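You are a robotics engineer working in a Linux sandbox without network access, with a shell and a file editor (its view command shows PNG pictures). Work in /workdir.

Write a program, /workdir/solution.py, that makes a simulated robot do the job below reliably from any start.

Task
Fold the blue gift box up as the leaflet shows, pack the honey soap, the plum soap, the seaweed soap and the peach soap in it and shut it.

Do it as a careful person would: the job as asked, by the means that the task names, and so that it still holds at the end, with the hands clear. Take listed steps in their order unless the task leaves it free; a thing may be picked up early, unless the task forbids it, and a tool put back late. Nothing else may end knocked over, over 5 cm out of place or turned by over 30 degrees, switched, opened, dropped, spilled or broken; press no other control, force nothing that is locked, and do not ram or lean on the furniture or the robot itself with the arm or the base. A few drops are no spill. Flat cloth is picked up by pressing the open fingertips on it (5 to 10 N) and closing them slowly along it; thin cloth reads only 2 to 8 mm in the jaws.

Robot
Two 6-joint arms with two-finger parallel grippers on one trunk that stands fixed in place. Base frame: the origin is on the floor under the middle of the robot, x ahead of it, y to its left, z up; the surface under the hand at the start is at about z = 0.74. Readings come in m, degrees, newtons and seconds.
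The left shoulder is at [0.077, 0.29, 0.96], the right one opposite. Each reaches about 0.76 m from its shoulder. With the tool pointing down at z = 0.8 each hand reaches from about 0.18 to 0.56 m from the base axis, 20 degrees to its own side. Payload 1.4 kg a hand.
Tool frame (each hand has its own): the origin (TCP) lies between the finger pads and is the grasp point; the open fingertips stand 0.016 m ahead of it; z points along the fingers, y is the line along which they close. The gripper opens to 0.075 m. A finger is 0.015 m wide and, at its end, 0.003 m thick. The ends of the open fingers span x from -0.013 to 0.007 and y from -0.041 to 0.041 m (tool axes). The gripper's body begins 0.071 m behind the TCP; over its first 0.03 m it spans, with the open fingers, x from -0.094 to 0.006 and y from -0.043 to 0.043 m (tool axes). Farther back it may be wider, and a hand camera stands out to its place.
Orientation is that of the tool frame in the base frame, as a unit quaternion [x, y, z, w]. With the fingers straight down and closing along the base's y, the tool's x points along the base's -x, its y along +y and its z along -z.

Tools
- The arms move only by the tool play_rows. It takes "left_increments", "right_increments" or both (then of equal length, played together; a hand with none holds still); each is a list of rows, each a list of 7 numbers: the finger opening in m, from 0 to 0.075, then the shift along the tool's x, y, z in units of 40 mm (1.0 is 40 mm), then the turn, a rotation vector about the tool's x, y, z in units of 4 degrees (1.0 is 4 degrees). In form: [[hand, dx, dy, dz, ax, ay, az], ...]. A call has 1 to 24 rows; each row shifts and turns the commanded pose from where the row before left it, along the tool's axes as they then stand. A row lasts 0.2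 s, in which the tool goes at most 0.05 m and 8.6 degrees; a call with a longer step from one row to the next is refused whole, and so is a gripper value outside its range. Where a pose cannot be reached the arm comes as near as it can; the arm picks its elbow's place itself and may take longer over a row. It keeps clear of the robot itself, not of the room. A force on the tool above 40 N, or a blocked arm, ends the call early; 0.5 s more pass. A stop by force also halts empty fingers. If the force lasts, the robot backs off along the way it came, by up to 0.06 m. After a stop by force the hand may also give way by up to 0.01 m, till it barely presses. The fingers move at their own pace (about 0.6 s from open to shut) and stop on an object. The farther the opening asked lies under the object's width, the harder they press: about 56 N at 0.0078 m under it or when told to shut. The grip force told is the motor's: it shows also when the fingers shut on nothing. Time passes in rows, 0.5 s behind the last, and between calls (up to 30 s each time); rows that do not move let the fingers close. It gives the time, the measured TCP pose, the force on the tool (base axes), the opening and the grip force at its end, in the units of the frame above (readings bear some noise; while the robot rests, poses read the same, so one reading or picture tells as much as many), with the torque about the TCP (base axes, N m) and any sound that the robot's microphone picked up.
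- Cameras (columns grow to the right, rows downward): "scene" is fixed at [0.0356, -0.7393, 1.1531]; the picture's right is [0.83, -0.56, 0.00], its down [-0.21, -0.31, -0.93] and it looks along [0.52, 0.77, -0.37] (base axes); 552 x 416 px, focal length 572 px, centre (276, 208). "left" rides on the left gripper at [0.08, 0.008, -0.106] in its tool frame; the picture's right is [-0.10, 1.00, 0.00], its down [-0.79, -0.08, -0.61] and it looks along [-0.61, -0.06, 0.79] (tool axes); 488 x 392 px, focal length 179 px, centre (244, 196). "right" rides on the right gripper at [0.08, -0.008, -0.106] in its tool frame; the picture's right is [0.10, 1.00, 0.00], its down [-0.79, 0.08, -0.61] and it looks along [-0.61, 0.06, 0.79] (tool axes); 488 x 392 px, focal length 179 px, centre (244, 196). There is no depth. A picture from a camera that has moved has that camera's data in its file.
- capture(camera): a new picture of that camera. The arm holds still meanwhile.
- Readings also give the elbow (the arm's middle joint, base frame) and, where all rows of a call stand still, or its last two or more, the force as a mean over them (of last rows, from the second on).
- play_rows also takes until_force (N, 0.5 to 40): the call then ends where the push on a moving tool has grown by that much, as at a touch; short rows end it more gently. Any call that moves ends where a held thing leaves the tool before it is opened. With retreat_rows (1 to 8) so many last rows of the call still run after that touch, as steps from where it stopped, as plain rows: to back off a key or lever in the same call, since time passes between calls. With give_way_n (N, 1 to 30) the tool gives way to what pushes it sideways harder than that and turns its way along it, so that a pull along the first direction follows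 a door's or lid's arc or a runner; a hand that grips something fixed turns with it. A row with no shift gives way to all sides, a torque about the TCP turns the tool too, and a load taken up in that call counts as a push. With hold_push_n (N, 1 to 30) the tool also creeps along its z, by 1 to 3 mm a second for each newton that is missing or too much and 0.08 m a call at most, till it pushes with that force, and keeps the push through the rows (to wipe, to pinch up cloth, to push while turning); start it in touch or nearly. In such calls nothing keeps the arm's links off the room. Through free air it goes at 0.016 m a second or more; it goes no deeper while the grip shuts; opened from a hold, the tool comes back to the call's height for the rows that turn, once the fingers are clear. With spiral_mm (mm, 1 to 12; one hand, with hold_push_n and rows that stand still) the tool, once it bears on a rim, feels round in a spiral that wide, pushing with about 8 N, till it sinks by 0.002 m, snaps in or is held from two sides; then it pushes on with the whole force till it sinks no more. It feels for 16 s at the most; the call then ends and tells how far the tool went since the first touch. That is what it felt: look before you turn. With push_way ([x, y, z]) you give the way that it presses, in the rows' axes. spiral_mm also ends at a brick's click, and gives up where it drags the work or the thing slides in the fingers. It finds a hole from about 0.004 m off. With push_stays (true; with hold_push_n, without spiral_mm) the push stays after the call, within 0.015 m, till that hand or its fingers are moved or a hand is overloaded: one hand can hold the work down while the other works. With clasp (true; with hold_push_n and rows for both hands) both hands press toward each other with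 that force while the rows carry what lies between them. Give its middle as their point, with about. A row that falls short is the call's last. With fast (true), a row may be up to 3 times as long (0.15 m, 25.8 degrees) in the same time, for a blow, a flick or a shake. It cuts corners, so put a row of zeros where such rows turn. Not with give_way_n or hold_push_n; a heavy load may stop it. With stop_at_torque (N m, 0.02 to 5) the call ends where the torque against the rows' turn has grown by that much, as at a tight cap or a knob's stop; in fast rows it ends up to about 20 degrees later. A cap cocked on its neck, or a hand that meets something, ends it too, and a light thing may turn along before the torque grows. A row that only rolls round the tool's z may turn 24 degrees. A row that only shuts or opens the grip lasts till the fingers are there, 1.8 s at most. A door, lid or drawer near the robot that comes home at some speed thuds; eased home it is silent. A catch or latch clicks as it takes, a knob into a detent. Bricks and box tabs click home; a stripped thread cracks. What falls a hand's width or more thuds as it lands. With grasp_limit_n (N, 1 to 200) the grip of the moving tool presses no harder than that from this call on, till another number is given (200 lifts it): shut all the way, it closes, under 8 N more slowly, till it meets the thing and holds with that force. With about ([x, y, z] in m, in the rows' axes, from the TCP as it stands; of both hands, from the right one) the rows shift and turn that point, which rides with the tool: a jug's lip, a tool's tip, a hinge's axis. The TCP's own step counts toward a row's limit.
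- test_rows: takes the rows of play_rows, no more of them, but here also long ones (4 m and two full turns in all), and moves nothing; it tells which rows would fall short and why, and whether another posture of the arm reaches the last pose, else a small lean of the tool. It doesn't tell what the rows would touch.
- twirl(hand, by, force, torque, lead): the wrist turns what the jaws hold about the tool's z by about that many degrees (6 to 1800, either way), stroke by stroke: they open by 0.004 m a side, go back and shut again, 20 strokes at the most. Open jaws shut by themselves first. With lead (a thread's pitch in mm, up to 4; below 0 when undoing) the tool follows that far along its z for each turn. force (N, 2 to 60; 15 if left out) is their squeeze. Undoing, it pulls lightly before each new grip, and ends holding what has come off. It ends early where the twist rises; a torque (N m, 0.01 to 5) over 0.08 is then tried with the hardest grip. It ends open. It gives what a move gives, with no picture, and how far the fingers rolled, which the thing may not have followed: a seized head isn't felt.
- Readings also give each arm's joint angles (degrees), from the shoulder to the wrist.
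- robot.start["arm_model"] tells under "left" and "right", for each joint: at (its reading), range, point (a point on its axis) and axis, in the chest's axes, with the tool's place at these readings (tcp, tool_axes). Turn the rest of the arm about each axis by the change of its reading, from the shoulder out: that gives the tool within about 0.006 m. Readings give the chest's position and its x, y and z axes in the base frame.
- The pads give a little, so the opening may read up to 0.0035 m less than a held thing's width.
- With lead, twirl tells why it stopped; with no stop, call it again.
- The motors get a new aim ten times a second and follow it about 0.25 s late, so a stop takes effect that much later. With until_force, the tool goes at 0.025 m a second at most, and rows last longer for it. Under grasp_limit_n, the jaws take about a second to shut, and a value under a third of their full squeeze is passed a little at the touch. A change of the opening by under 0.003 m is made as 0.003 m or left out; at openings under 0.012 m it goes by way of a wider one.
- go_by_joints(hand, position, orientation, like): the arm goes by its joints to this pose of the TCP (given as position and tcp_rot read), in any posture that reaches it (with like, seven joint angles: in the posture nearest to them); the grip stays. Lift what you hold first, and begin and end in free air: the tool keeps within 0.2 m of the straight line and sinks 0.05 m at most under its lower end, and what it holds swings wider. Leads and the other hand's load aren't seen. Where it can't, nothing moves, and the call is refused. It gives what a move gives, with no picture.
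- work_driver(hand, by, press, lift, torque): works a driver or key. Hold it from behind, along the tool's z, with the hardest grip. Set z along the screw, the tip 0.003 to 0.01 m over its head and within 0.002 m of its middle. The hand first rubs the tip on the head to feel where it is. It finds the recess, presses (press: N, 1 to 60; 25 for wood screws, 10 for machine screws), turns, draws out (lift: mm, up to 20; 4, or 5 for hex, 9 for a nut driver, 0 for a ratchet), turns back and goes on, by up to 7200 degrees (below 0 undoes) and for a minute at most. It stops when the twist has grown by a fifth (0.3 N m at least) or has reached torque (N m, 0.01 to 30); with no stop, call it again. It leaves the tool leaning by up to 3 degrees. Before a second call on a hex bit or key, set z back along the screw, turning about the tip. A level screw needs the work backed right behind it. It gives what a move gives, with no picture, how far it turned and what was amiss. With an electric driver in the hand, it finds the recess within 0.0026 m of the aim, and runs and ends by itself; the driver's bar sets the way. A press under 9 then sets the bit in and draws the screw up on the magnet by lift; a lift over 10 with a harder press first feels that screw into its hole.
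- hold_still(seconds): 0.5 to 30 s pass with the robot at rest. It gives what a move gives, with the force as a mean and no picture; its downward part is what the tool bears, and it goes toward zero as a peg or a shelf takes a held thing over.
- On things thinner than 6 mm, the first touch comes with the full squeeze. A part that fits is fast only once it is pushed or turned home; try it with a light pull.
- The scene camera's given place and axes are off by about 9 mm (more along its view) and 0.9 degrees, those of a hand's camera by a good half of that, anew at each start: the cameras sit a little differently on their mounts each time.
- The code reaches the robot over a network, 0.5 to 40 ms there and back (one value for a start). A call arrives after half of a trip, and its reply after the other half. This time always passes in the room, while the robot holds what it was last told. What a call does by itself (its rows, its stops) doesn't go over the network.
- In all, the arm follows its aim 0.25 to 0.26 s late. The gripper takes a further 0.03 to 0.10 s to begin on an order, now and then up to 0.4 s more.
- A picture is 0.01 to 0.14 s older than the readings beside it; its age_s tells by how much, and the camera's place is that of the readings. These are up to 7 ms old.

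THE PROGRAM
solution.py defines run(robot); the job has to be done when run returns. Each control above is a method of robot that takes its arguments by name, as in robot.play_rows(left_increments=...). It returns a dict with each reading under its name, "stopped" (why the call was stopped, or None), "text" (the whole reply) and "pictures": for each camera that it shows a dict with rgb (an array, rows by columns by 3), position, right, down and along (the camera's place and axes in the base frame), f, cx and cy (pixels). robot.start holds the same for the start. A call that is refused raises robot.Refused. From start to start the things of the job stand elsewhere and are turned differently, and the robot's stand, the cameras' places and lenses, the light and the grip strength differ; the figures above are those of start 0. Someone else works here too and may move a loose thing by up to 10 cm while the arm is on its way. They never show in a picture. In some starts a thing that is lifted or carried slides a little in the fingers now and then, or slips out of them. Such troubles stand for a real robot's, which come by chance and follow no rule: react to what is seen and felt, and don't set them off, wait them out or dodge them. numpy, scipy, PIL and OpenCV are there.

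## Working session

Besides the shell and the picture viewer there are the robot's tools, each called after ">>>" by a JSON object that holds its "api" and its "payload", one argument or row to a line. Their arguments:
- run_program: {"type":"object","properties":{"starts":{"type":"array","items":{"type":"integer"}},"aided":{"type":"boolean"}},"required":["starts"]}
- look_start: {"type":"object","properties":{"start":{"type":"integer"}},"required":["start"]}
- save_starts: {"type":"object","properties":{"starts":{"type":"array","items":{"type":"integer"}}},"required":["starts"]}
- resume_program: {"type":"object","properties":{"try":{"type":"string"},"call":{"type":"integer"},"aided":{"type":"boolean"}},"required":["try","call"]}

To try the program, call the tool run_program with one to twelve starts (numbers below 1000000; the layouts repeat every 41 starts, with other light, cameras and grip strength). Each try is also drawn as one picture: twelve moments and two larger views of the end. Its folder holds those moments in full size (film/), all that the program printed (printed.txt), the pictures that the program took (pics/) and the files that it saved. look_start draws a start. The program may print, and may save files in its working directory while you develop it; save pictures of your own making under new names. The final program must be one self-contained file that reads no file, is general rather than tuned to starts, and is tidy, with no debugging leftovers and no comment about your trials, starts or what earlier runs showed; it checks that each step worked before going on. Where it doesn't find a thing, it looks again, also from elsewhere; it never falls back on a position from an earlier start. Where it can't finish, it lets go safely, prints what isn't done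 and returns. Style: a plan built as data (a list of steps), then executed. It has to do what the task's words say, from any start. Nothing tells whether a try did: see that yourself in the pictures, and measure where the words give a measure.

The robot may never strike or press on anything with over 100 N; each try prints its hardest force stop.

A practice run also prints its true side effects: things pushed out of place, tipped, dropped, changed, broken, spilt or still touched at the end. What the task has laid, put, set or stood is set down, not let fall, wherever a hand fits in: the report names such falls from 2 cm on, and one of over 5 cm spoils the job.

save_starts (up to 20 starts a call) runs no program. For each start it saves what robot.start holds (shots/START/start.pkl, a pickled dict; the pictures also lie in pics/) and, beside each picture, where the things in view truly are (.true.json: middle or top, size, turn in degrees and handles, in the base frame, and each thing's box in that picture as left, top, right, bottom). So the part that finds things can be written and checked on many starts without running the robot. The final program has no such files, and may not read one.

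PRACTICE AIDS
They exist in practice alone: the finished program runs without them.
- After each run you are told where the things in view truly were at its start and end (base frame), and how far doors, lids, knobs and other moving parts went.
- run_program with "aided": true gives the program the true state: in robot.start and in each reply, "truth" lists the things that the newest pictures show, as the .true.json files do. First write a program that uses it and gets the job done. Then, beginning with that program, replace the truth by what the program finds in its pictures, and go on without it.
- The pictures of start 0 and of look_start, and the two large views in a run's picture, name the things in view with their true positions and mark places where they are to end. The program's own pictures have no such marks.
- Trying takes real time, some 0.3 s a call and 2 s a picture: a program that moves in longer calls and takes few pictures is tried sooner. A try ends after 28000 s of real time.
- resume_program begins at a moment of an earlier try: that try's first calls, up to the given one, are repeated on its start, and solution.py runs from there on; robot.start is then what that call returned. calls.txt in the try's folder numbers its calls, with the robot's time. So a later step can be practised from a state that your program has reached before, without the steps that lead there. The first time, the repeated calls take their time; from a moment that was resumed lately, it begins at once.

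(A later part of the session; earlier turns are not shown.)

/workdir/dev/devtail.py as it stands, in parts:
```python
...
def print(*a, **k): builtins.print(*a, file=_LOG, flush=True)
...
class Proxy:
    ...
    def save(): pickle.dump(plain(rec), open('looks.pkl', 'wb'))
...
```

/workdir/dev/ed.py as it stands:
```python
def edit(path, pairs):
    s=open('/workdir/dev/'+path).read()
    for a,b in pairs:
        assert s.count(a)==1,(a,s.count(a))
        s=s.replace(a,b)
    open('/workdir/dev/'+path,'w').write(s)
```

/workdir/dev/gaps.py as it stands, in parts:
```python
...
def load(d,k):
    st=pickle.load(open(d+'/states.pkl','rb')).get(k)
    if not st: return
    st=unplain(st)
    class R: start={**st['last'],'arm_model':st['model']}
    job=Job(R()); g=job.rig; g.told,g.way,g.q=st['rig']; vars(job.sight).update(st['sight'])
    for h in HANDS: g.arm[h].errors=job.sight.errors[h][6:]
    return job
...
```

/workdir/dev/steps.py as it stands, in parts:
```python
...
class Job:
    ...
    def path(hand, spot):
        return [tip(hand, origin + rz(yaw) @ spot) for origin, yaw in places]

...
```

View /workdir/v/a.png

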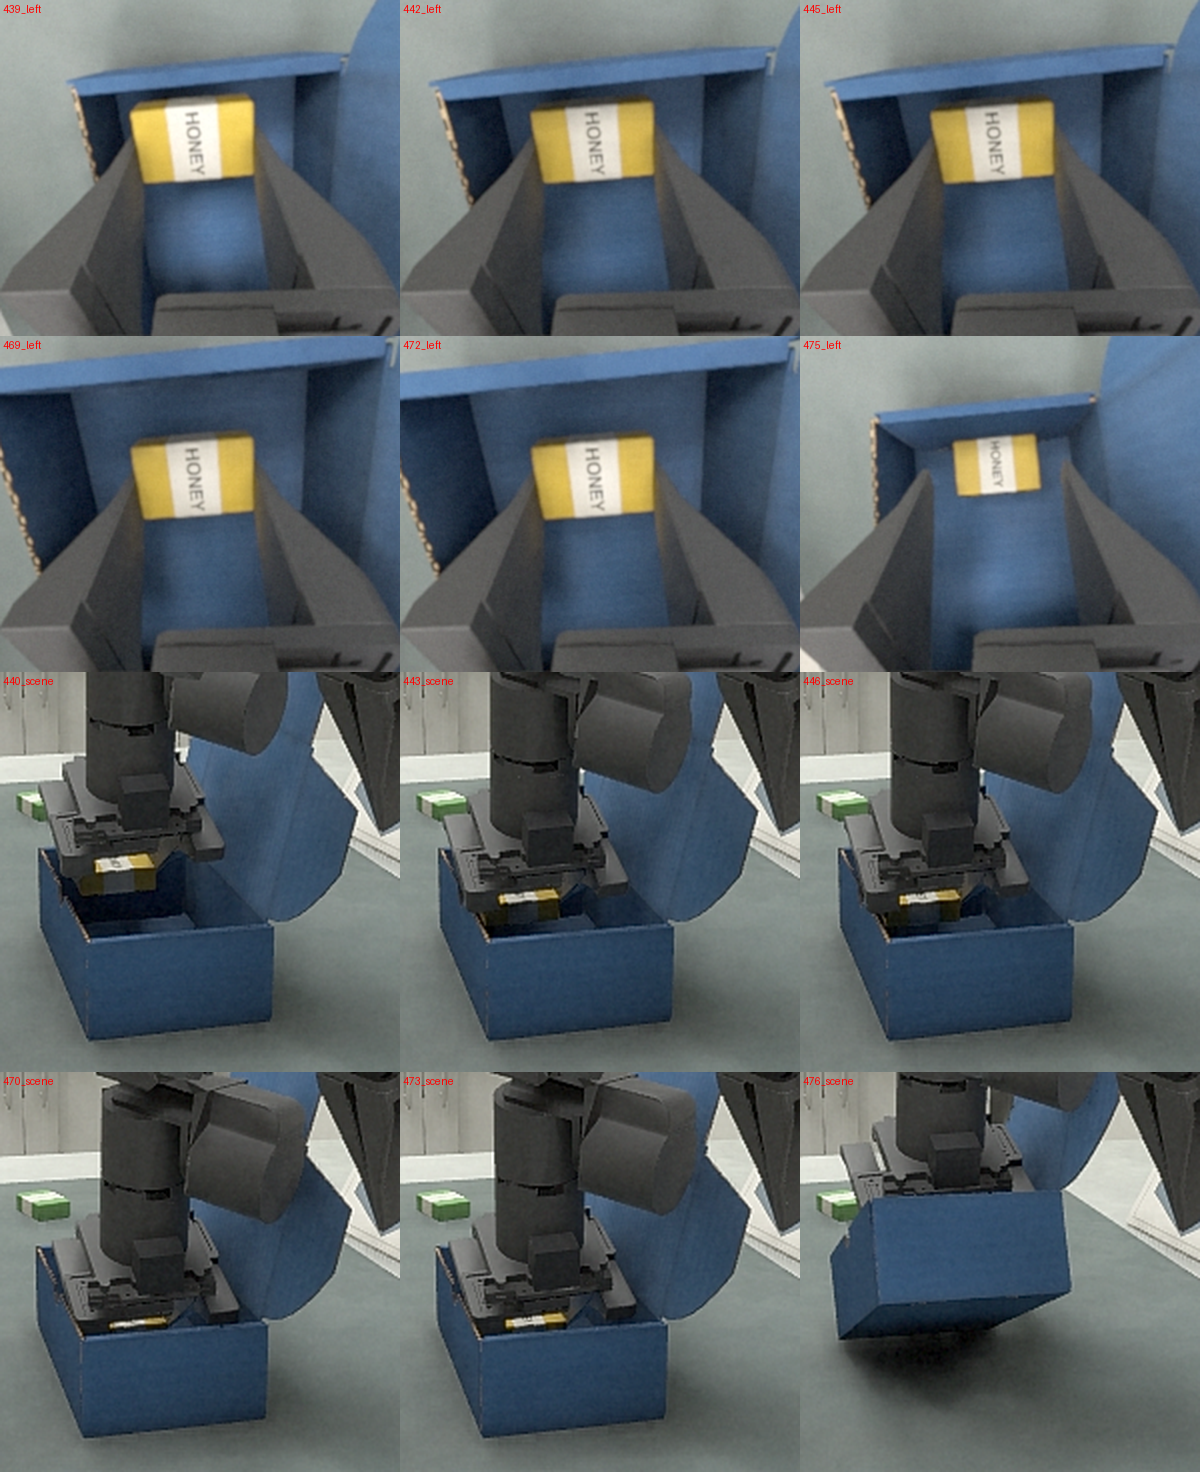

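```bash
cd /workdir; cat runs/122_start5121/pics/419_left.json; python - <<'E'
import glob,json,os,numpy as np,collections
cnt=collections.defaultdict(list)
for d in sorted(glob.glob('/workdir/runs/1[012]*')):
    fs=sorted(glob.glob(d+'/pics/*.png'),key=lambda x:int(os.path.basename(x).split('_')[0]))
    for a,b,c in zip(fs,fs[1:],fs[2:]):
        if a.endswith('left.png') and b.endswith('right.png') and c.endswith('scene.png'):
            for f,s in ((a,1),(b,-1)):
                try: j=json.load(open(f[:-3]+'json'))
                except Exception: continue
                j=j.get('camera',j) if isinstance(j.get('camera'),dict) else j
                C=np.array([j['right'],j['down'],j['along']]).T
                T=np.array([[-.1*s,1,0],[-.79,-.08*s,-.61],[-.61,-.06*s,.79]]).T
                R=C@T.T; p=np.array(j['position'])-R@[.08,.008*s,-.106]+R@[0,0,.016]
                if abs(p[0]-.385)<.03 and abs(p[1])<.09 and .81<p[2]<.85 and R[1,0]*s>.85 and 0.03<R[0,2]<0.25:
                    out=np.degrees(np.arcsin(-R[1,2]*s)); cnt[int(np.floor(out/10))*10+5].append(d.split('/')[-1].replace('start',''))
for k in sorted(cnt): print(k,len(cnt[k]),cnt[k] if k<0 else '')
E
```

```text
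{"position": [0.3758, 0.1032, 0.968], "right": [0.9892, -0.1151, 0.0911], "down": [-0.1404, -0.9225, 0.3597], "along": [0.0427, -0.3686, -0.9286], "f": 179.2, "cx": 244.0, "cy": 196.0, "age_s": 0.021}-15 3 ['113_31', '122_5121', '123_5121']
-5 7 ['113_30', '113_32', '113_36', '113_39', '122_5034', '122_5254', '122_5391']
5 92 
15 12 
25 1 
```

```bash
cd /workdir; for s in 30 31 32 36 39; do echo "113_$s: $(cat runs/113_start$s/printed.txt | cut -c1-110 | tr '\n' ' ')"; done
```

```text
113_30: The box is folded, packed and shut. 
113_31: The box is folded, packed and shut. 
113_32: Trying to fold the wings and the tuck, and shut the lid, the lid stands at 75 degrees. Trying to fold the wings and the tuck, and shut the lid, the right hand cannot reach [ 0.356 -0.177  0.859]. Trying to fold the wings and the tuck, and shut the lid, the right hand cannot reach [ 0.356 -0.177  0.859]. Trying to fold the wings and the tuck, and shut the lid, the right hand cannot reach [ 0.356 -0.177  0.859]. Not done: fold the wings and the tuck, and shut the lid. 
113_36: The box is folded, packed and shut. 
113_39: The box is folded, packed and shut. 
```

```bash
cd /workdir/dev; python -c "
from ed import edit
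edit('steps.py',[('for out in (5, 15, 25, -5, -15)]','for out in (5, 15, 25, -5)]')])"; cd ..; python dev/mk.py 123_start5121 33
```

```text
resume 123_start5121 call 370
```

>>> {"api": "resume_program", "payload": {
  "try": "123_start5121",
  "call": 370,
  "aided": true
}}

```text
start 5121: the program ran to its end; ended at 842 s after 203 calls; force stops 1, the hardest at 40 N; side effects: none; picture: runs/124_start5121/film.png
truly, at the start (base frame, m): blue gift box middle [0.411, 0.054, 0.75], turned 6.0 degrees; honey soap middle [0.225, 0.357, 0.758], turned -22.0 degrees; blue gift box inside top [0.411, 0.058, 0.751], turned 6.0 degrees; plum soap middle [0.493, -0.205, 0.758], turned 55.0 degrees; seaweed soap middle [0.396, 0.416, 0.758], turned -74.0 degrees; peach soap middle [0.513, -0.126, 0.758], turned 140.0 degrees; blue gift box left lid wing middle [0.285, 0.215, 0.75], turned to 0.0 degrees (shut 90.0, open 0.0); blue gift box lid middle [0.395, 0.224, 0.75], turned to 0.0 degrees (shut 90.0, open 0.0); blue gift box back wall middle [0.403, 0.14, 0.75], turned to -0.0 degrees (shut 90.0, open 0.0); blue gift box left back ear middle [0.285, 0.127, 0.75], turned to 0.0 degrees (shut 90.0, open 0.0); blue gift box tuck flap middle [0.387, 0.305, 0.75], turned to 0.0 degrees (shut 90.0, open 0.0); blue gift box left front ear middle [0.302, -0.041, 0.75], turned to -0.0 degrees (shut 90.0, open 0.0); gift box work board middle [0.428, 0.14, 0.744], turned -90.0 degrees; blue gift box left wall top middle [0.253, 0.039, 0.75], turned to -0.0 degrees (shut 90.0, open 0.0); blue gift box left outer wall middle [0.286, 0.042, 0.75], turned to -0.0 degrees (shut 90.0, open 0.0); blue gift box left inner wall middle [0.222, 0.036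, 0.75], turned to -0.0 degrees (shut 90.0, open 0.0)
truly, at the end (base frame, m): blue gift box left wall top middle [0.389, 0.095, 0.81], turned to 86.9 degrees (shut 90.0, open 0.0); blue gift box right wall top middle [0.379, -0.092, 0.81], turned to 90.1 degrees (shut 90.0, open 0.0); gift box work board middle [0.428, 0.14, 0.744], turned -90.0 degrees; blue gift box left outer wall middle [0.389, 0.098, 0.78], turned to 89.6 degrees (shut 90.0, open 0.0); blue gift box left lid wing middle [0.389, 0.09, 0.785], turned to 89.0 degrees (shut 90.0, open 0.0); blue gift box left inner wall middle [0.389, 0.093, 0.781], turned to 92.4 degrees (shut 90.0, open 0.0); blue gift box right outer wall middle [0.379, -0.094, 0.78], turned to 89.6 degrees (shut 90.0, open 0.0); blue gift box right lid wing middle [0.379, -0.086, 0.785], turned to 89.0 degrees (shut 90.0, open 0.0); blue gift box right inner wall middle [0.379, -0.089, 0.781], turned to 89.3 degrees (shut 90.0, open 0.0); blue gift box lid middle [0.384, 0.002, 0.808], turned to 91.5 degrees (shut 90.0, open 0.0); blue gift box back wall middle [0.44, -0.001, 0.78], turned to 90.7 degrees (shut 90.0, open 0.0); blue gift box tuck flap middle [0.33, 0.005, 0.779], turned to 88.0 degrees (shut 90.0, open 0.0); blue gift box front wall middle [0.328, 0.005, 0.78], turned to 89.3 degrees (shut 90.0, open 0.0); gift box leaflet middle [0.786, 0.131, 0.873], turned -85.0 degrees
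truly, parts that move: blue gift box left lid wing turns from 90 (shut) to 0 (open) degrees: 0 at the start, 0 to 172 on the way, 89 at the end; blue gift box lid turns from 90 (shut) to 0 (open) degrees: 0 at the start, -16.2 to 91.5 on the way, 91.5 at the end; blue gift box back wall turns from 90 (shut) to 0 (open) degrees: -0 at the start, -0.1 to 137.7 on the way, 90.7 at the end; blue gift box left back ear turns from 90 (shut) to 0 (open) degrees: 0 at the start, -0.9 to 172 on the way, 89.5 at the end; blue gift box tuck flap turns from 90 (shut) to 0 (open) degrees: 0 at the start, -2.5 to 116.7 on the way, 88 at the end; blue gift box left front ear turns from 90 (shut) to 0 (open) degrees: -0 at the start, -77.4 to 172 on the way, 89.5 at the end; blue gift box left wall top turns from 90 (shut) to 0 (open) degrees: -0 at the start, -0.3 to 88.1 on the way, 86.9 at the end; blue gift box left outer wall turns from 90 (shut) to 0 (open) degrees: -0 at the start, -0 to 90.5 on the way, 89.6 at the end
```

```bash
cd /workdir; dev/S 124; dev/L 124 33 | cut -c1-120; cat > dev/packed.py <<'E'
"""packed.py run: for each try the last hand views from over the open box (left hand, right hand) and the last scene view"""
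import glob,json,os,sys,numpy as np
from PIL import Image, ImageDraw
rows=[]
for d in sorted(glob.glob('/workdir/runs/%s*'%sys.argv[1])):
    fs=sorted(glob.glob(d+'/pics/*.png'),key=lambda x:int(os.path.basename(x).split('_')[0])); best={}
    for f in fs:
        if f.endswith('scene.png'): best[0]=f; continue
        s=1 if f.endswith('left.png') else -1
        j=json.load(open(f[:-3]+'json')); C=np.array([j['right'],j['down'],j['along']]).T
        T=np.array([[-.1*s,1,0],[-.79,-.08*s,-.61],[-.61,-.06*s,.79]]).T
        R=C@T.T; p=np.array(j['position'])-R@[.08,.008*s,-.106]+R@[0,0,.016]
        if abs(p[0]-.38)<.04 and abs(p[1])<.06 and .825<p[2]<.87 and R[1,0]*s>.93 and abs(R[0,2])<0.15: best[s]=f
    row=Image.new('RGB',(520,170))
    for i,(k,crop) in enumerate(((1,(150,110,340,300)),(-1,(150,110,340,300)),(0,(170,190,370,380)))):
        if k in best:
            m=Image.open(best[k]).convert('RGB').crop(crop).resize((170,170),Image.LANCZOS); row.paste(Image.fromarray((255*(np.array(m)/255.)**0.7).astype('uint8')),(170*i,0))
    ImageDraw.Draw(row).text((3,3),d.split('start')[-1],fill=(255,0,0)); rows.append(row)
W=Image.new('RGB',(1560,172*((len(rows)+2)//3)))
for i,r in enumerate(rows): W.paste(r,(520*(i%3),172*(i//3)))
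W.save('/workdir/v/a.png')
E
python dev/packed.py 122
```

```text
== 124_start5121 33:[-4,60,11],0.0,0 34:[,1,-60,11],0.0,0 35:[-4,22,11],1.0,0 36:[,2,-16,11],1.0,0 40x2:L-8,T2 41:L-11,lw87 43x2:L-8,T6 44:L-13,rw87 45:L-8,T88 48x2:L39,T112 49:L89,T104
    49:T104/88 
    50:DONE all t842 #573
== 124_start5121
STEP 33 pack honey #370
  m#371 look_for_soaps:930 l [ 78 315 170] e[-1 -4 -2] F[1 0 0] g75.2/0.0 
  m#373 look_for_soaps:930 l [ 18 314 170] e[-4 -3 -1] F[1 0 0] g75.2/0.1 
  m#375 look_for_soaps:930 l [-61 292 150] e[0 1 6] F[ 0  0 -4] g75.2/0.1 
  m#377 pick:1033 l [-177  352   74] e[-1  4 10] F[-1  1 -9] g75.2/0.0 
  m#379 follow:1096 l [-179  352   39] e[-3  6  9] F[-1  0 -8] g57.2/0.1 
  m#380 follow:1096 l [-176  348   -3] e[-4  9 11] F[ -1   0 -10] g57.2/0.0 
  m#381 pick:1049 l [-176  348   -3] e[-5  8 10] F[-1  0 -9] g35.6/12.0 
  m#382 pick:1050 l [-176  348   67] e[-6  5  8] F[ 0  0 -6] g35.6/12.5 
  m#383 set_aside:984 l [ 78 303  64] e[-5  2 -2] F[ 1 -1  0] g35.6/12.2 
  m#384 set_down:1061 l [ 78 303  -5] e[-4  3 10] F[ 2  1 -6] g35.6/12.3 
  m#385 set_down:1064 l [ 78 303  85] e[-4  1 -3] F[ 1 -1  0] g56.8/0.0 
  m#386 look_for_soaps:930 l [ 78 315 170] e[ 0 -3 -1] F[1 0 0] g74.4/0.1 
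  m#388 look_for_soaps:930 l [ 18 314 170] e[ 0 -3  0] F[ 1  0 -1] g74.4/0.0 
  m#390 look_for_soaps:930 l [-61 292 150] e[2 1 5] F[ 0 -1 -4] g74.4/0.1 
  m#392 pick:1033 l [ 76 302  74] e[-6  0  1] F[ 1 -1 -1] g74.4/0.0 
  m#394 follow:1096 l [ 77 302  39] e[-5  1  2] F[ 1 -1 -2] g74.4/0.0 
  m#395 follow:1096 l [ 81 301   2] e[-5  2  2] F[ 1 -1 -2] g74.4/0.0 
  m#396 pick:1049 l [ 81 301   2] e[-7  3  0] F[ 1 -1 -1] g54.0/12.1 
  m#397 pick:1050 l [ 81 301  72] e[-6  2 -7] F[ 1 -1  2] g54.0/12.1 
  m#398 stow:1498 l [ 1 62 81] e[-11   7  -7] F[ 1 -1  2] g54.0/12.3 
  L#401 t625 stow:1502 (380 -3 -1.4) [-13.5  -4.2  -0.4] q0.92/727
  m#402 follow:1096 l [ 1 62 61] e[-8  4 -5] F[ 1 -1  1] g54.0/12.5 
  m#403 follow:1096 l [ 7 59 39] e[-10   5  -8] F[ 1 -1  2] g54.0/12.1 
  m#404 lower:1524 l [ 7 59 18] e[-9  3 -6] F[1 0 1] g53.6/12.7 
  m#405 set_down:1061 l [ 7 59 15] e[-9  3 -3] F[ 1  0 -2] g53.6/12.8 
  m#406 set_down:1064 l [ 7 59 92] e[ -7   3 -10] F[ 1 -1  3] g63.6/0.0 
  m#407 stow:1512 l [ -5  20 100] e[-10   7 -14] F[ 1 -1  4] g63.6/0.0 
  m#409 stow:1514 l [-10 250  90] e[-3  3 -2] F[ 1 -1  0] g63.6/0.1 
  soap [-4. 60. 11.] 0.0 0
```

View /workdir/v/a.png

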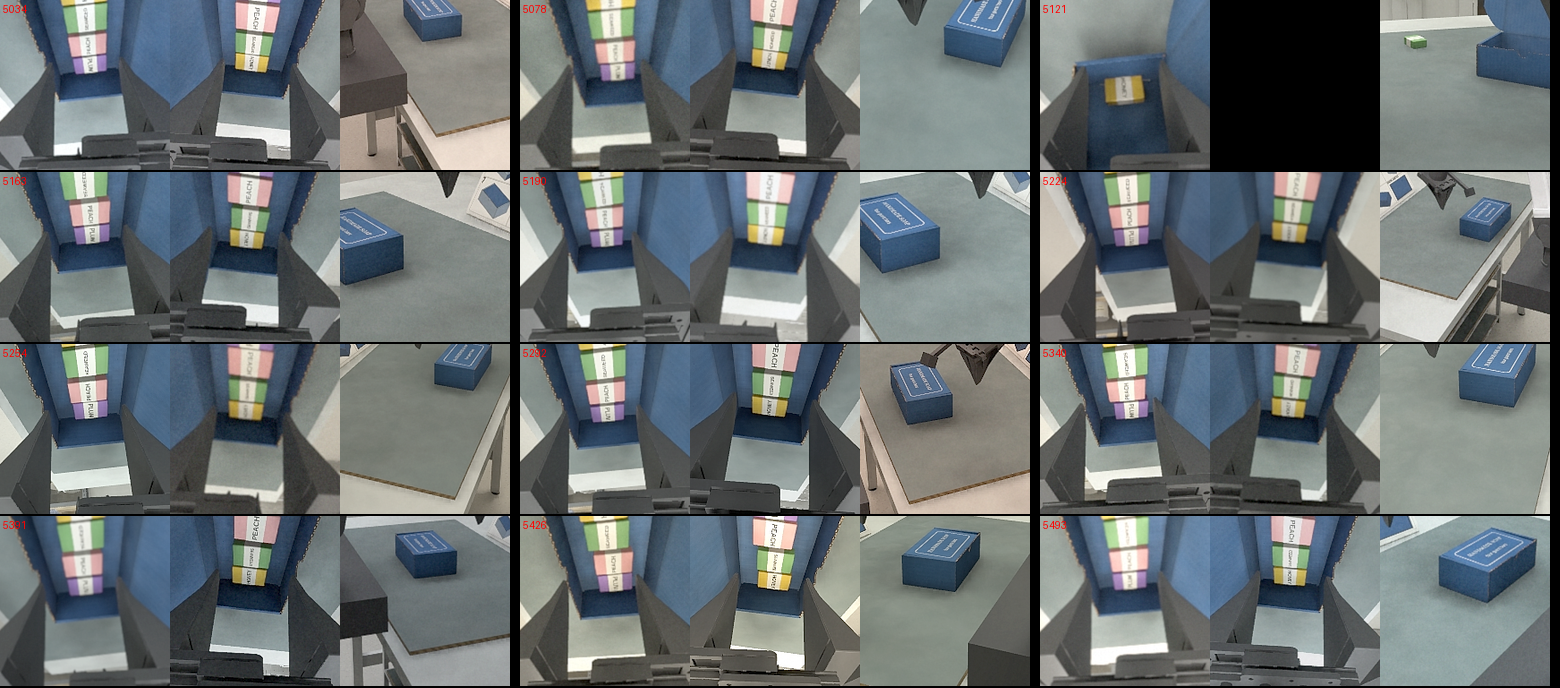

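```bash
cd /workdir; dev/F; cp solution.py dev/final_125.py; python -c "
print([6027+41*i+k for i,k in enumerate([0,1,2,4,5,7,8,9,11,12,13,31])])"
```

```text
1816 solution.py
[6027, 6069, 6111, 6154, 6196, 6239, 6281, 6323, 6366, 6408, 6450, 6509]
```

>>> {"api": "run_program", "payload": {
  "starts": [6027,6069,6111,6154,6196,6239,6281,6323,6366,6408,6450,6509]
}}

```text
start 6027: the program ran to its end; ended at 775 s after 507 calls; force stops 1, the hardest at 40 N; side effects: none; picture: runs/125_start6027/film.png
truly, at the start (base frame, m): blue gift box middle [0.458, -0.009, 0.75], turned -52.0 degrees; honey soap middle [0.442, 0.273, 0.758], turned -4.0 degrees; blue gift box inside top [0.461, -0.007, 0.751], turned -52.0 degrees; plum soap middle [0.526, -0.392, 0.758], turned -130.0 degrees; seaweed soap middle [0.425, 0.333, 0.758], turned 158.0 degrees; peach soap middle [0.56, -0.284, 0.758], turned 52.0 degrees; blue gift box left wall top middle [0.361, 0.116, 0.75], turned to -0.0 degrees (shut 90.0, open 0.0); blue gift box left inner wall middle [0.342, 0.142, 0.75], turned to -0.0 degrees (shut 90.0, open 0.0); blue gift box left outer wall middle [0.381, 0.091, 0.75], turned to 0.0 degrees (shut 90.0, open 0.0); blue gift box left front ear middle [0.319, 0.033, 0.75], turned to -0.0 degrees (shut 90.0, open 0.0); blue gift box right front ear middle [0.463, -0.154, 0.75], turned to -0.0 degrees (shut 90.0, open 0.0); blue gift box left back ear middle [0.453, 0.136, 0.75], turned to 0.0 degrees (shut 90.0, open 0.0); blue gift box front wall middle [0.39, -0.061, 0.75], turned to 0.0 degrees (shut 90.0, open 0.0); blue gift box right outer wall middle [0.535, -0.109, 0.75], turned to 0.0 degrees (shut 90.0, open 0.0);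 blue gift box right wall top middle [0.555, -0.134, 0.75], turned to -0.0 degrees (shut 90.0, open 0.0); blue gift box right inner wall middle [0.574, -0.16, 0.75], turned to -0.0 degrees (shut 90.0, open 0.0)
truly, at the end (base frame, m): blue gift box right wall top middle [0.394, -0.097, 0.81], turned to 88.7 degrees (shut 90.0, open 0.0); blue gift box left wall top middle [0.398, 0.09, 0.81], turned to 89.4 degrees (shut 90.0, open 0.0); blue gift box right outer wall middle [0.394, -0.1, 0.78], turned to 89.6 degrees (shut 90.0, open 0.0); blue gift box left outer wall middle [0.398, 0.092, 0.78], turned to 89.6 degrees (shut 90.0, open 0.0); blue gift box right lid wing middle [0.394, -0.092, 0.785], turned to 89.0 degrees (shut 90.0, open 0.0); blue gift box right inner wall middle [0.394, -0.095, 0.781], turned to 90.6 degrees (shut 90.0, open 0.0); blue gift box left lid wing middle [0.398, 0.084, 0.785], turned to 89.1 degrees (shut 90.0, open 0.0); blue gift box left inner wall middle [0.398, 0.087, 0.781], turned to 90.0 degrees (shut 90.0, open 0.0); blue gift box lid middle [0.397, -0.004, 0.808], turned to 91.5 degrees (shut 90.0, open 0.0); gift box work board middle [0.528, -0.06, 0.744], turned -90.0 degrees; blue gift box tuck flap middle [0.342, -0.003, 0.779], turned to 88.0 degrees (shut 90.0, open 0.0); blue gift box front wall middle [0.34, -0.003, 0.78], turned to 89.4 degrees (shut 90.0, open 0.0)
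truly, parts that move: blue gift box left wall top turns from 90 (shut) to 0 (open) degrees: -0 at the start, -0.3 to 90.6 on the way, 89.4 at the end; blue gift box left inner wall turns from 90 (shut) to 0 (open) degrees: -0 at the start, -0 to 138.5 on the way, 90 at the end; blue gift box left outer wall turns from 90 (shut) to 0 (open) degrees: 0 at the start, 0 to 90.5 on the way, 89.6 at the end; blue gift box left front ear turns from 90 (shut) to 0 (open) degrees: -0 at the start, -77.5 to 172 on the way, 89.5 at the end; blue gift box right front ear turns from 90 (shut) to 0 (open) degrees: -0 at the start, -77.5 to 172 on the way, 89.5 at the end; blue gift box left back ear turns from 90 (shut) to 0 (open) degrees: 0 at the start, -5.8 to 172 on the way, 89.5 at the end; blue gift box front wall turns from 90 (shut) to 0 (open) degrees: 0 at the start, 0 to 165.2 on the way, 89.4 at the end; blue gift box right outer wall turns from 90 (shut) to 0 (open) degrees: 0 at the start, 0 to 90.5 on the way, 89.6 at the end
The box is folded, packed and shut.

start 6069: the program ran to its end; ended at 857 s after 554 calls; force stops 1, the hardest at 40 N; side effects: none; picture: runs/125_start6069/film.png
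truly, at the start (base frame, m): blue gift box middle [0.444, 0.04, 0.75], turned -90.0 degrees; honey soap middle [0.33, 0.335, 0.758], turned -41.0 degrees; blue gift box inside top [0.448, 0.04, 0.751], turned -90.0 degrees; plum soap middle [0.526, -0.326, 0.758], turned 73.0 degrees; seaweed soap middle [0.388, 0.405, 0.758], turned 166.0 degrees; peach soap middle [0.44, -0.282, 0.758], turned 54.0 degrees; blue gift box left front ear middle [0.36, 0.158, 0.75], turned to -0.0 degrees (shut 90.0, open 0.0); blue gift box right front ear middle [0.36, -0.078, 0.75], turned to -0.0 degrees (shut 90.0, open 0.0); blue gift box left wall top middle [0.444, 0.198, 0.75], turned to -0.0 degrees (shut 90.0, open 0.0); blue gift box left inner wall middle [0.444, 0.23, 0.75], turned to -0.0 degrees (shut 90.0, open 0.0); blue gift box left outer wall middle [0.444, 0.166, 0.75], turned to 0.0 degrees (shut 90.0, open 0.0); blue gift box right wall top middle [0.444, -0.118, 0.75], turned to -0.0 degrees (shut 90.0, open 0.0); blue gift box right inner wall middle [0.444, -0.15, 0.75], turned to -0.0 degrees (shut 90.0, open 0.0); blue gift box right outer wall middle [0.444, -0.086, 0.75], turned to 0.0 degrees (shut 90.0, open 0.0); blue gift box front wall middle [0.358, 0.04, 0.75], turned to 0.0 degrees (shut 90.0, open 0.0); blue gift box left back ear middle [0.528, 0.158, 0.75], turned to 0.0 degrees (shut 90.0, open 0.0)
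truly, at the end (base frame, m): blue gift box right wall top middle [0.392, -0.101, 0.81], turned to 92.3 degrees (shut 90.0, open 0.0); blue gift box left wall top middle [0.391, 0.087, 0.81], turned to 88.1 degrees (shut 90.0, open 0.0); blue gift box right outer wall middle [0.392, -0.103, 0.78], turned to 89.6 degrees (shut 90.0, open 0.0); blue gift box left outer wall middle [0.391, 0.089, 0.78], turned to 89.6 degrees (shut 90.0, open 0.0); blue gift box right lid wing middle [0.391, -0.095, 0.785], turned to 89.1 degrees (shut 90.0, open 0.0); blue gift box left lid wing middle [0.39, 0.081, 0.785], turned to 89.0 degrees (shut 90.0, open 0.0); blue gift box right inner wall middle [0.392, -0.098, 0.78], turned to 87.0 degrees (shut 90.0, open 0.0); blue gift box left inner wall middle [0.391, 0.084, 0.781], turned to 91.2 degrees (shut 90.0, open 0.0); blue gift box lid middle [0.391, -0.007, 0.808], turned to 91.4 degrees (shut 90.0, open 0.0); gift box work board middle [0.528, 0.04, 0.744], turned -90.0 degrees; blue gift box tuck flap middle [0.337, -0.008, 0.779], turned to 88.1 degrees (shut 90.0, open 0.0); blue gift box front wall middle [0.335, -0.008, 0.78], turned to 89.4 degrees (shut 90.0, open 0.0)
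truly, parts that move: blue gift box left front ear turns from 90 (shut) to 0 (open) degrees: -0 at the start, -77.9 to 172 on the way, 89.5 at the end; blue gift box right front ear turns from 90 (shut) to 0 (open) degrees: -0 at the start, -77.9 to 172 on the way, 89.5 at the end; blue gift box left wall top turns from 90 (shut) to 0 (open) degrees: -0 at the start, -0.4 to 88.2 on the way, 88.1 at the end; blue gift box left inner wall turns from 90 (shut) to 0 (open) degrees: -0 at the start, -0 to 140.1 on the way, 91.2 at the end; blue gift box left outer wall turns from 90 (shut) to 0 (open) degrees: 0 at the start, 0 to 90.5 on the way, 89.6 at the end; blue gift box right wall top turns from 90 (shut) to 0 (open) degrees: -0 at the start, -0.2 to 95.2 on the way, 92.3 at the end; blue gift box right inner wall turns from 90 (shut) to 0 (open) degrees: -0 at the start, -0 to 128.4 on the way, 87 at the end; blue gift box right outer wall turns from 90 (shut) to 0 (open) degrees: 0 at the start, 0 to 90.5 on the way, 89.6 at the end
Trying to let go of the box, the left hand missed the card.
The box is folded, packed and shut.

start 6111: the program ran to its end; ended at 819 s after 527 calls; force stops 0; side effects: none; picture: runs/125_start6111/film.png
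truly, at the start (base frame, m): blue gift box middle [0.47, 0.121, 0.75], turned -92.0 degrees; honey soap middle [0.578, 0.412, 0.758], turned -31.0 degrees; blue gift box inside top [0.474, 0.121, 0.751], turned -92.0 degrees; plum soap middle [0.604, -0.144, 0.758], turned 56.0 degrees; seaweed soap middle [0.502, 0.469, 0.758], turned -161.0 degrees; peach soap middle [0.541, -0.26, 0.758], turned 66.0 degrees; blue gift box left front ear middle [0.39, 0.242, 0.75], turned to -0.0 degrees (shut 90.0, open 0.0); blue gift box left inner wall middle [0.477, 0.311, 0.75], turned to -0.0 degrees (shut 90.0, open 0.0); blue gift box left wall top middle [0.476, 0.279, 0.75], turned to -0.0 degrees (shut 90.0, open 0.0); blue gift box right inner wall middle [0.463, -0.069, 0.75], turned to -0.0 degrees (shut 90.0, open 0.0); blue gift box left outer wall middle [0.475, 0.247, 0.75], turned to 0.0 degrees (shut 90.0, open 0.0)
truly, at the end (base frame, m): blue gift box left wall top middle [0.387, 0.102, 0.81], turned to 94.6 degrees (shut 90.0, open 0.0); blue gift box right wall top middle [0.386, -0.086, 0.81], turned to 88.0 degrees (shut 90.0, open 0.0); blue gift box left outer wall middle [0.387, 0.104, 0.78], turned to 89.6 degrees (shut 90.0, open 0.0); blue gift box left lid wing middle [0.387, 0.096, 0.785], turned to 89.0 degrees (shut 90.0, open 0.0); blue gift box left inner wall middle [0.387, 0.099, 0.78], turned to 84.7 degrees (shut 90.0, open 0.0); blue gift box right outer wall middle [0.386, -0.088, 0.78], turned to 89.6 degrees (shut 90.0, open 0.0); blue gift box right lid wing middle [0.385, -0.08, 0.785], turned to 89.1 degrees (shut 90.0, open 0.0); blue gift box right inner wall middle [0.386, -0.083, 0.781], turned to 91.3 degrees (shut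 90.0, open 0.0); gift box work board middle [0.528, 0.089, 0.744], turned -90.0 degrees; blue gift box lid middle [0.387, 0.008, 0.808], turned to 91.5 degrees (shut 90.0, open 0.0); blue gift box back wall middle [0.442, 0.008, 0.78], turned to 90.7 degrees (shut 90.0, open 0.0); blue gift box tuck flap middle [0.332, 0.008, 0.779], turned to 88.0 degrees (shut 90.0, open 0.0); blue gift box front wall middle [0.33, 0.008, 0.78], turned to 89.4 degrees (shut 90.0, open 0.0)
truly, parts that move: blue gift box left front ear turns from 90 (shut) to 0 (open) degrees: -0 at the start, -77.9 to 172 on the way, 89.5 at the end; blue gift box left inner wall turns from 90 (shut) to 0 (open) degrees: -0 at the start, -0 to 135 on the way, 84.7 at the end; blue gift box left wall top turns from 90 (shut) to 0 (open) degrees: -0 at the start, -0.3 to 95.9 on the way, 94.6 at the end; blue gift box right inner wall turns from 90 (shut) to 0 (open) degrees: -0 at the start, -0 to 130.2 on the way, 91.3 at the end; blue gift box left outer wall turns from 90 (shut) to 0 (open) degrees: 0 at the start, 0 to 90.5 on the way, 89.6 at the end; blue gift box front wall turns from 90 (shut) to 0 (open) degrees: 0 at the start, 0 to 165.3 on the way, 89.4 at the end; blue gift box right wall top turns from 90 (shut) to 0 (open) degrees: -0 at the start, -0.2 to 89.1 on the way, 88 at the end; blue gift box right front ear turns from 90 (shut) to 0 (open) degrees: -0 at the start, -77.9 to 172 on the way, 89.5 at the end
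The box is folded, packed and shut.

start 6154: the program ran to its end; ended at 819 s after 539 calls; force stops 1, the hardest at 40 N; side effects: none; picture: runs/125_start6154/film.png
truly, at the start (base frame, m): blue gift box middle [0.415, -0.051, 0.75], turned -131.0 degrees; honey soap middle [0.298, 0.276, 0.758], turned -78.0 degrees; blue gift box inside top [0.418, -0.054, 0.751], turned -131.0 degrees; plum soap middle [0.403, -0.44, 0.758], turned 42.0 degrees; seaweed soap middle [0.326, 0.202, 0.758], turned -165.0 degrees; peach soap middle [0.526, -0.34, 0.758], turned 6.0 degrees; blue gift box right wall top middle [0.312, -0.171, 0.75], turned to -0.0 degrees (shut 90.0, open 0.0); blue gift box right outer wall middle [0.333, -0.147, 0.75], turned to 0.0 degrees (shut 90.0, open 0.0); blue gift box right back ear middle [0.402, -0.196, 0.75], turned to 0.0 degrees (shut 90.0, open 0.0); blue gift box right inner wall middle [0.291, -0.195, 0.75], turned to -0.0 degrees (shut 90.0, open 0.0); blue gift box front wall middle [0.35, 0.005, 0.75], turned to 0.0 degrees (shut 90.0, open 0.0); blue gift box left front ear middle [0.428, 0.094, 0.75], turned to -0.0 degrees (shut 90.0, open 0.0); blue gift box right front ear middle [0.274, -0.086, 0.75], turned to -0.0 degrees (shut 90.0, open 0.0); blue gift box right lid wing middle [0.474, -0.247, 0.75], turned to 0.0 degrees (shut 90.0, open 0.0); blue gift box back wall middle [0.48, -0.107, 0.75], turned to -0.0 degrees (shut 90.0, open 0.0); blue gift box left outer wall middle [0.497, 0.045, 0.75], turned to 0.0 degrees (shut 90.0, open 0.0)
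truly, at the end (base frame, m): blue gift box left wall top middle [0.368, 0.1, 0.81], turned to 95.0 degrees (shut 90.0, open 0.0); blue gift box right wall top middle [0.367, -0.087, 0.81], turned to 90.5 degrees (shut 90.0, open 0.0); blue gift box left outer wall middle [0.368, 0.103, 0.78], turned to 89.6 degrees (shut 90.0, open 0.0); blue gift box left lid wing middle [0.367, 0.095, 0.785], turned to 89.0 degrees (shut 90.0, open 0.0); blue gift box left inner wall middle [0.368, 0.098, 0.78], turned to 84.3 degrees (shut 90.0, open 0.0); blue gift box right outer wall middle [0.367, -0.089, 0.78], turned to 89.6 degrees (shut 90.0, open 0.0); blue gift box right lid wing middle [0.367, -0.081, 0.785], turned to 90.1 degrees (shut 90.0, open 0.0); blue gift box right inner wall middle [0.367, -0.084, 0.78], turned to 88.8 degrees (shut 90.0, open 0.0); gift box work board middle [0.478, -0.06, 0.744], turned -90.0 degrees; blue gift box lid middle [0.368, 0.007, 0.808], turned to 91.5 degrees (shut 90.0, open 0.0); blue gift box back wall middle [0.423, 0.007, 0.78], turned to 90.7 degrees (shut 90.0, open 0.0); blue gift box tuck flap middle [0.313, 0.007, 0.779], turned to 88.0 degrees (shut 90.0, open 0.0); blue gift box front wall middle [0.311, 0.007, 0.78], turned to 89.3 degrees (shut 90.0, open 0.0)
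truly, parts that move: blue gift box right wall top turns from 90 (shut) to 0 (open) degrees: -0 at the start, -0.3 to 91.7 on the way, 90.5 at the end; blue gift box right outer wall turns from 90 (shut) to 0 (open) degrees: 0 at the start, 0 to 90.5 on the way, 89.6 at the end; blue gift box right back ear turns from 90 (shut) to 0 (open) degrees: 0 at the start, -2.5 to 172 on the way, 89.5 at the end; blue gift box right inner wall turns from 90 (shut) to 0 (open) degrees: -0 at the start, -0 to 130.9 on the way, 88.8 at the end; blue gift box front wall turns from 90 (shut) to 0 (open) degrees: 0 at the start, 0 to 165.3 on the way, 89.3 at the end; blue gift box left front ear turns from 90 (shut) to 0 (open) degrees: -0 at the start, -77.8 to 172 on the way, 89.5 at the end; blue gift box right front ear turns from 90 (shut) to 0 (open) degrees: -0 at the start, -77.8 to 172 on the way, 89.5 at the end; blue gift box right lid wing turns from 90 (shut) to 0 (open) degrees: 0 at the start, -70.1 to 172 on the way, 90.1 at the end
The box is folded, packed and shut.

start 6196: the program ran to its end; ended at 771 s after 500 calls; force stops 2, the hardest at 40 N; side effects: none; picture: runs/125_start6196/film.png
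truly, at the start (base frame, m): blue gift box middle [0.432, 0.005, 0.75], turned -43.0 degrees; honey soap middle [0.557, 0.348, 0.758], turned -1.0 degrees; blue gift box inside top [0.435, 0.008, 0.751], turned -43.0 degrees; plum soap middle [0.306, -0.199, 0.758], turned 107.0 degrees; seaweed soap middle [0.379, 0.458, 0.758], turned -149.0 degrees; peach soap middle [0.518, -0.294, 0.758], turned 36.0 degrees; blue gift box front wall middle [0.373, -0.057, 0.75], turned to 0.0 degrees (shut 90.0, open 0.0); blue gift box left front ear middle [0.288, 0.025, 0.75], turned to -0.0 degrees (shut 90.0, open 0.0); blue gift box left inner wall middle [0.294, 0.136, 0.75], turned to -0.0 degrees (shut 90.0, open 0.0); blue gift box left wall top middle [0.317, 0.114, 0.75], turned to -0.0 degrees (shut 90.0, open 0.0); blue gift box right front ear middle [0.46, -0.137, 0.75], turned to -0.0 degrees (shut 90.0, open 0.0); blue gift box left outer wall middle [0.341, 0.092, 0.75], turned to 0.0 degrees (shut 90.0, open 0.0); blue gift box left back ear middle [0.404, 0.148, 0.75], turned to 0.0 degrees (shut 90.0, open 0.0); blue gift box right outer wall middle [0.523, -0.082, 0.75], turned to 0.0 degrees (shut 90.0, open 0.0); blue gift box left lid wing middle [0.471, 0.206, 0.75], turned to 0.0 degrees (shut 90.0, open 0.0); blue gift box right wall top middle [0.547, -0.104, 0.75], turned to -0.0 degrees (shut 90.0, open 0.0)
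truly, at the end (base frame, m): blue gift box left wall top middle [0.377, 0.09, 0.81], turned to 93.4 degrees (shut 90.0, open 0.0); blue gift box right wall top middle [0.361, -0.097, 0.81], turned to 92.8 degrees (shut 90.0, open 0.0); blue gift box left outer wall middle [0.377, 0.092, 0.78], turned to 89.6 degrees (shut 90.0, open 0.0); blue gift box left lid wing middle [0.376, 0.084, 0.785], turned to 89.3 degrees (shut 90.0, open 0.0); blue gift box left inner wall middle [0.376, 0.087, 0.78], turned to 85.9 degrees (shut 90.0, open 0.0); blue gift box right outer wall middle [0.361, -0.099, 0.78], turned to 89.6 degrees (shut 90.0, open 0.0); blue gift box right lid wing middle [0.361, -0.091, 0.785], turned to 89.0 degrees (shut 90.0, open 0.0); blue gift box right inner wall middle [0.361, -0.094, 0.78], turned to 86.5 degrees (shut 90.0, open 0.0); gift box work board middle [0.478, 0.091, 0.744], turned -90.0 degrees; blue gift box lid middle [0.369, -0.004, 0.808], turned to 91.1 degrees (shut 90.0, open 0.0); blue gift box tuck flap middle [0.315, 0.001, 0.779], turned to 88.5 degrees (shut 90.0, open 0.0); blue gift box front wall middle [0.313, 0.001, 0.78], turned to 89.3 degrees (shut 90.0, open 0.0); gift box leaflet middle [0.833, 0.091, 0.873], turned -93.0 degrees
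truly, parts that move: blue gift box front wall turns from 90 (shut) to 0 (open) degrees: 0 at the start, 0 to 165.5 on the way, 89.3 at the end; blue gift box left front ear turns from 90 (shut) to 0 (open) degrees: -0 at the start, -78.1 to 172 on the way, 89.5 at the end; blue gift box left inner wall turns from 90 (shut) to 0 (open) degrees: -0 at the start, -0 to 138.9 on the way, 85.9 at the end; blue gift box left wall top turns from 90 (shut) to 0 (open) degrees: -0 at the start, -0.2 to 93.5 on the way, 93.4 at the end; blue gift box right front ear turns from 90 (shut) to 0 (open) degrees: -0 at the start, -78.1 to 172 on the way, 89.5 at the end; blue gift box left outer wall turns from 90 (shut) to 0 (open) degrees: 0 at the start, 0 to 90.4 on the way, 89.6 at the end; blue gift box left back ear turns from 90 (shut) to 0 (open) degrees: 0 at the start, -0.8 to 172 on the way, 89.5 at the end; blue gift box right outer wall turns from 90 (shut) to 0 (open) degrees: 0 at the start, 0 to 90.5 on the way, 89.6 at the end
The box is folded, packed and shut.

start 6239: the program ran to its end; ended at 845 s after 570 calls; force stops 1, the hardest at 40 N; side effects: none; picture: runs/125_start6239/film.png
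truly, at the start (base frame, m): blue gift box middle [0.526, 0.008, 0.75], turned 104.0 degrees; honey soap middle [0.308, 0.359, 0.758], turned -173.0 degrees; blue gift box inside top [0.522, 0.007, 0.751], turned 104.0 degrees; plum soap middle [0.324, -0.335, 0.758], turned -4.0 degrees; seaweed soap middle [0.498, 0.348, 0.758], turned -55.0 degrees; peach soap middle [0.51, -0.378, 0.758], turned -81.0 degrees; blue gift box right lid wing middle [0.332, 0.073, 0.75], turned to 0.0 degrees (shut 90.0, open 0.0); blue gift box tuck flap middle [0.281, -0.054, 0.75], turned to 0.0 degrees (shut 90.0, open 0.0); blue gift box right back ear middle [0.415, 0.102, 0.75], turned to 0.0 degrees (shut 90.0, open 0.0); blue gift box lid middle [0.36, -0.034, 0.75], turned to 0.0 degrees (shut 90.0, open 0.0); blue gift box left lid wing middle [0.386, -0.141, 0.75], turned to 0.0 degrees (shut 90.0, open 0.0); blue gift box back wall middle [0.442, -0.013, 0.75], turned to -0.0 degrees (shut 90.0, open 0.0); blue gift box right wall top middle [0.487, 0.162, 0.75], turned to -0.0 degrees (shut 90.0, open 0.0); blue gift box right outer wall middle [0.495, 0.13, 0.75], turned to 0.0 degrees (shut 90.0, open 0.0); blue gift box right inner wall middle [0.48, 0.192, 0.75], turned to -0.0 degrees (shut 90.0, open 0.0); blue gift box left back ear middle [0.473, -0.127, 0.75], turned to 0.0 degrees (shut 90.0, open 0.0)
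truly, at the end (base frame, m): blue gift box left wall top middle [0.395, 0.09, 0.81], turned to 87.8 degrees (shut 90.0, open 0.0); blue gift box right wall top middle [0.387, -0.097, 0.81], turned to 88.2 degrees (shut 90.0, open 0.0); blue gift box left outer wall middle [0.395, 0.093, 0.78], turned to 89.6 degrees (shut 90.0, open 0.0); blue gift box right outer wall middle [0.387, -0.099, 0.78], turned to 89.6 degrees (shut 90.0, open 0.0); blue gift box left lid wing middle [0.394, 0.084, 0.785], turned to 89.2 degrees (shut 90.0, open 0.0); blue gift box left inner wall middle [0.395, 0.087, 0.781], turned to 91.5 degrees (shut 90.0, open 0.0); blue gift box right lid wing middle [0.387, -0.091, 0.785], turned to 89.0 degrees (shut 90.0, open 0.0); blue gift box right inner wall middle [0.387, -0.094, 0.781], turned to 91.1 degrees (shut 90.0, open 0.0); blue gift box lid middle [0.391, -0.003, 0.808], turned to 91.5 degrees (shut 90.0, open 0.0); blue gift box tuck flap middle [0.337, -0.001, 0.779], turned to 88.0 degrees (shut 90.0, open 0.0); blue gift box front wall middle [0.334, -0.001, 0.78], turned to 89.3 degrees (shut 90.0, open 0.0); gift box work board middle [0.478, -0.011, 0.744], turned -90.0 degrees; gift box leaflet middle [0.828, 0.097, 0.873], turned -93.0 degrees
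truly, parts that move: blue gift box right lid wing turns from 90 (shut) to 0 (open) degrees: 0 at the start, -70.4 to 172 on the way, 89 at the end; blue gift box tuck flap turns from 90 (shut) to 0 (open) degrees: 0 at the start, -1.3 to 112.8 on the way, 88 at the end; blue gift box right back ear turns from 90 (shut) to 0 (open) degrees: 0 at the start, -1.6 to 172 on the way, 89.5 at the end; blue gift box lid turns from 90 (shut) to 0 (open) degrees: 0 at the start, -22.4 to 91.5 on the way, 91.5 at the end; blue gift box left lid wing turns from 90 (shut) to 0 (open) degrees: 0 at the start, 0 to 172 on the way, 89.2 at the end; blue gift box back wall turns from 90 (shut) to 0 (open) degrees: -0 at the start, -0.2 to 119.1 on the way, 90.7 at the end; blue gift box right wall top turns from 90 (shut) to 0 (open) degrees: -0 at the start, -0.2 to 89.4 on the way, 88.2 at the end; blue gift box right outer wall turns from 90 (shut) to 0 (open) degrees: 0 at the start, 0 to 90.5 on the way, 89.6 at the end
The box is folded, packed and shut.

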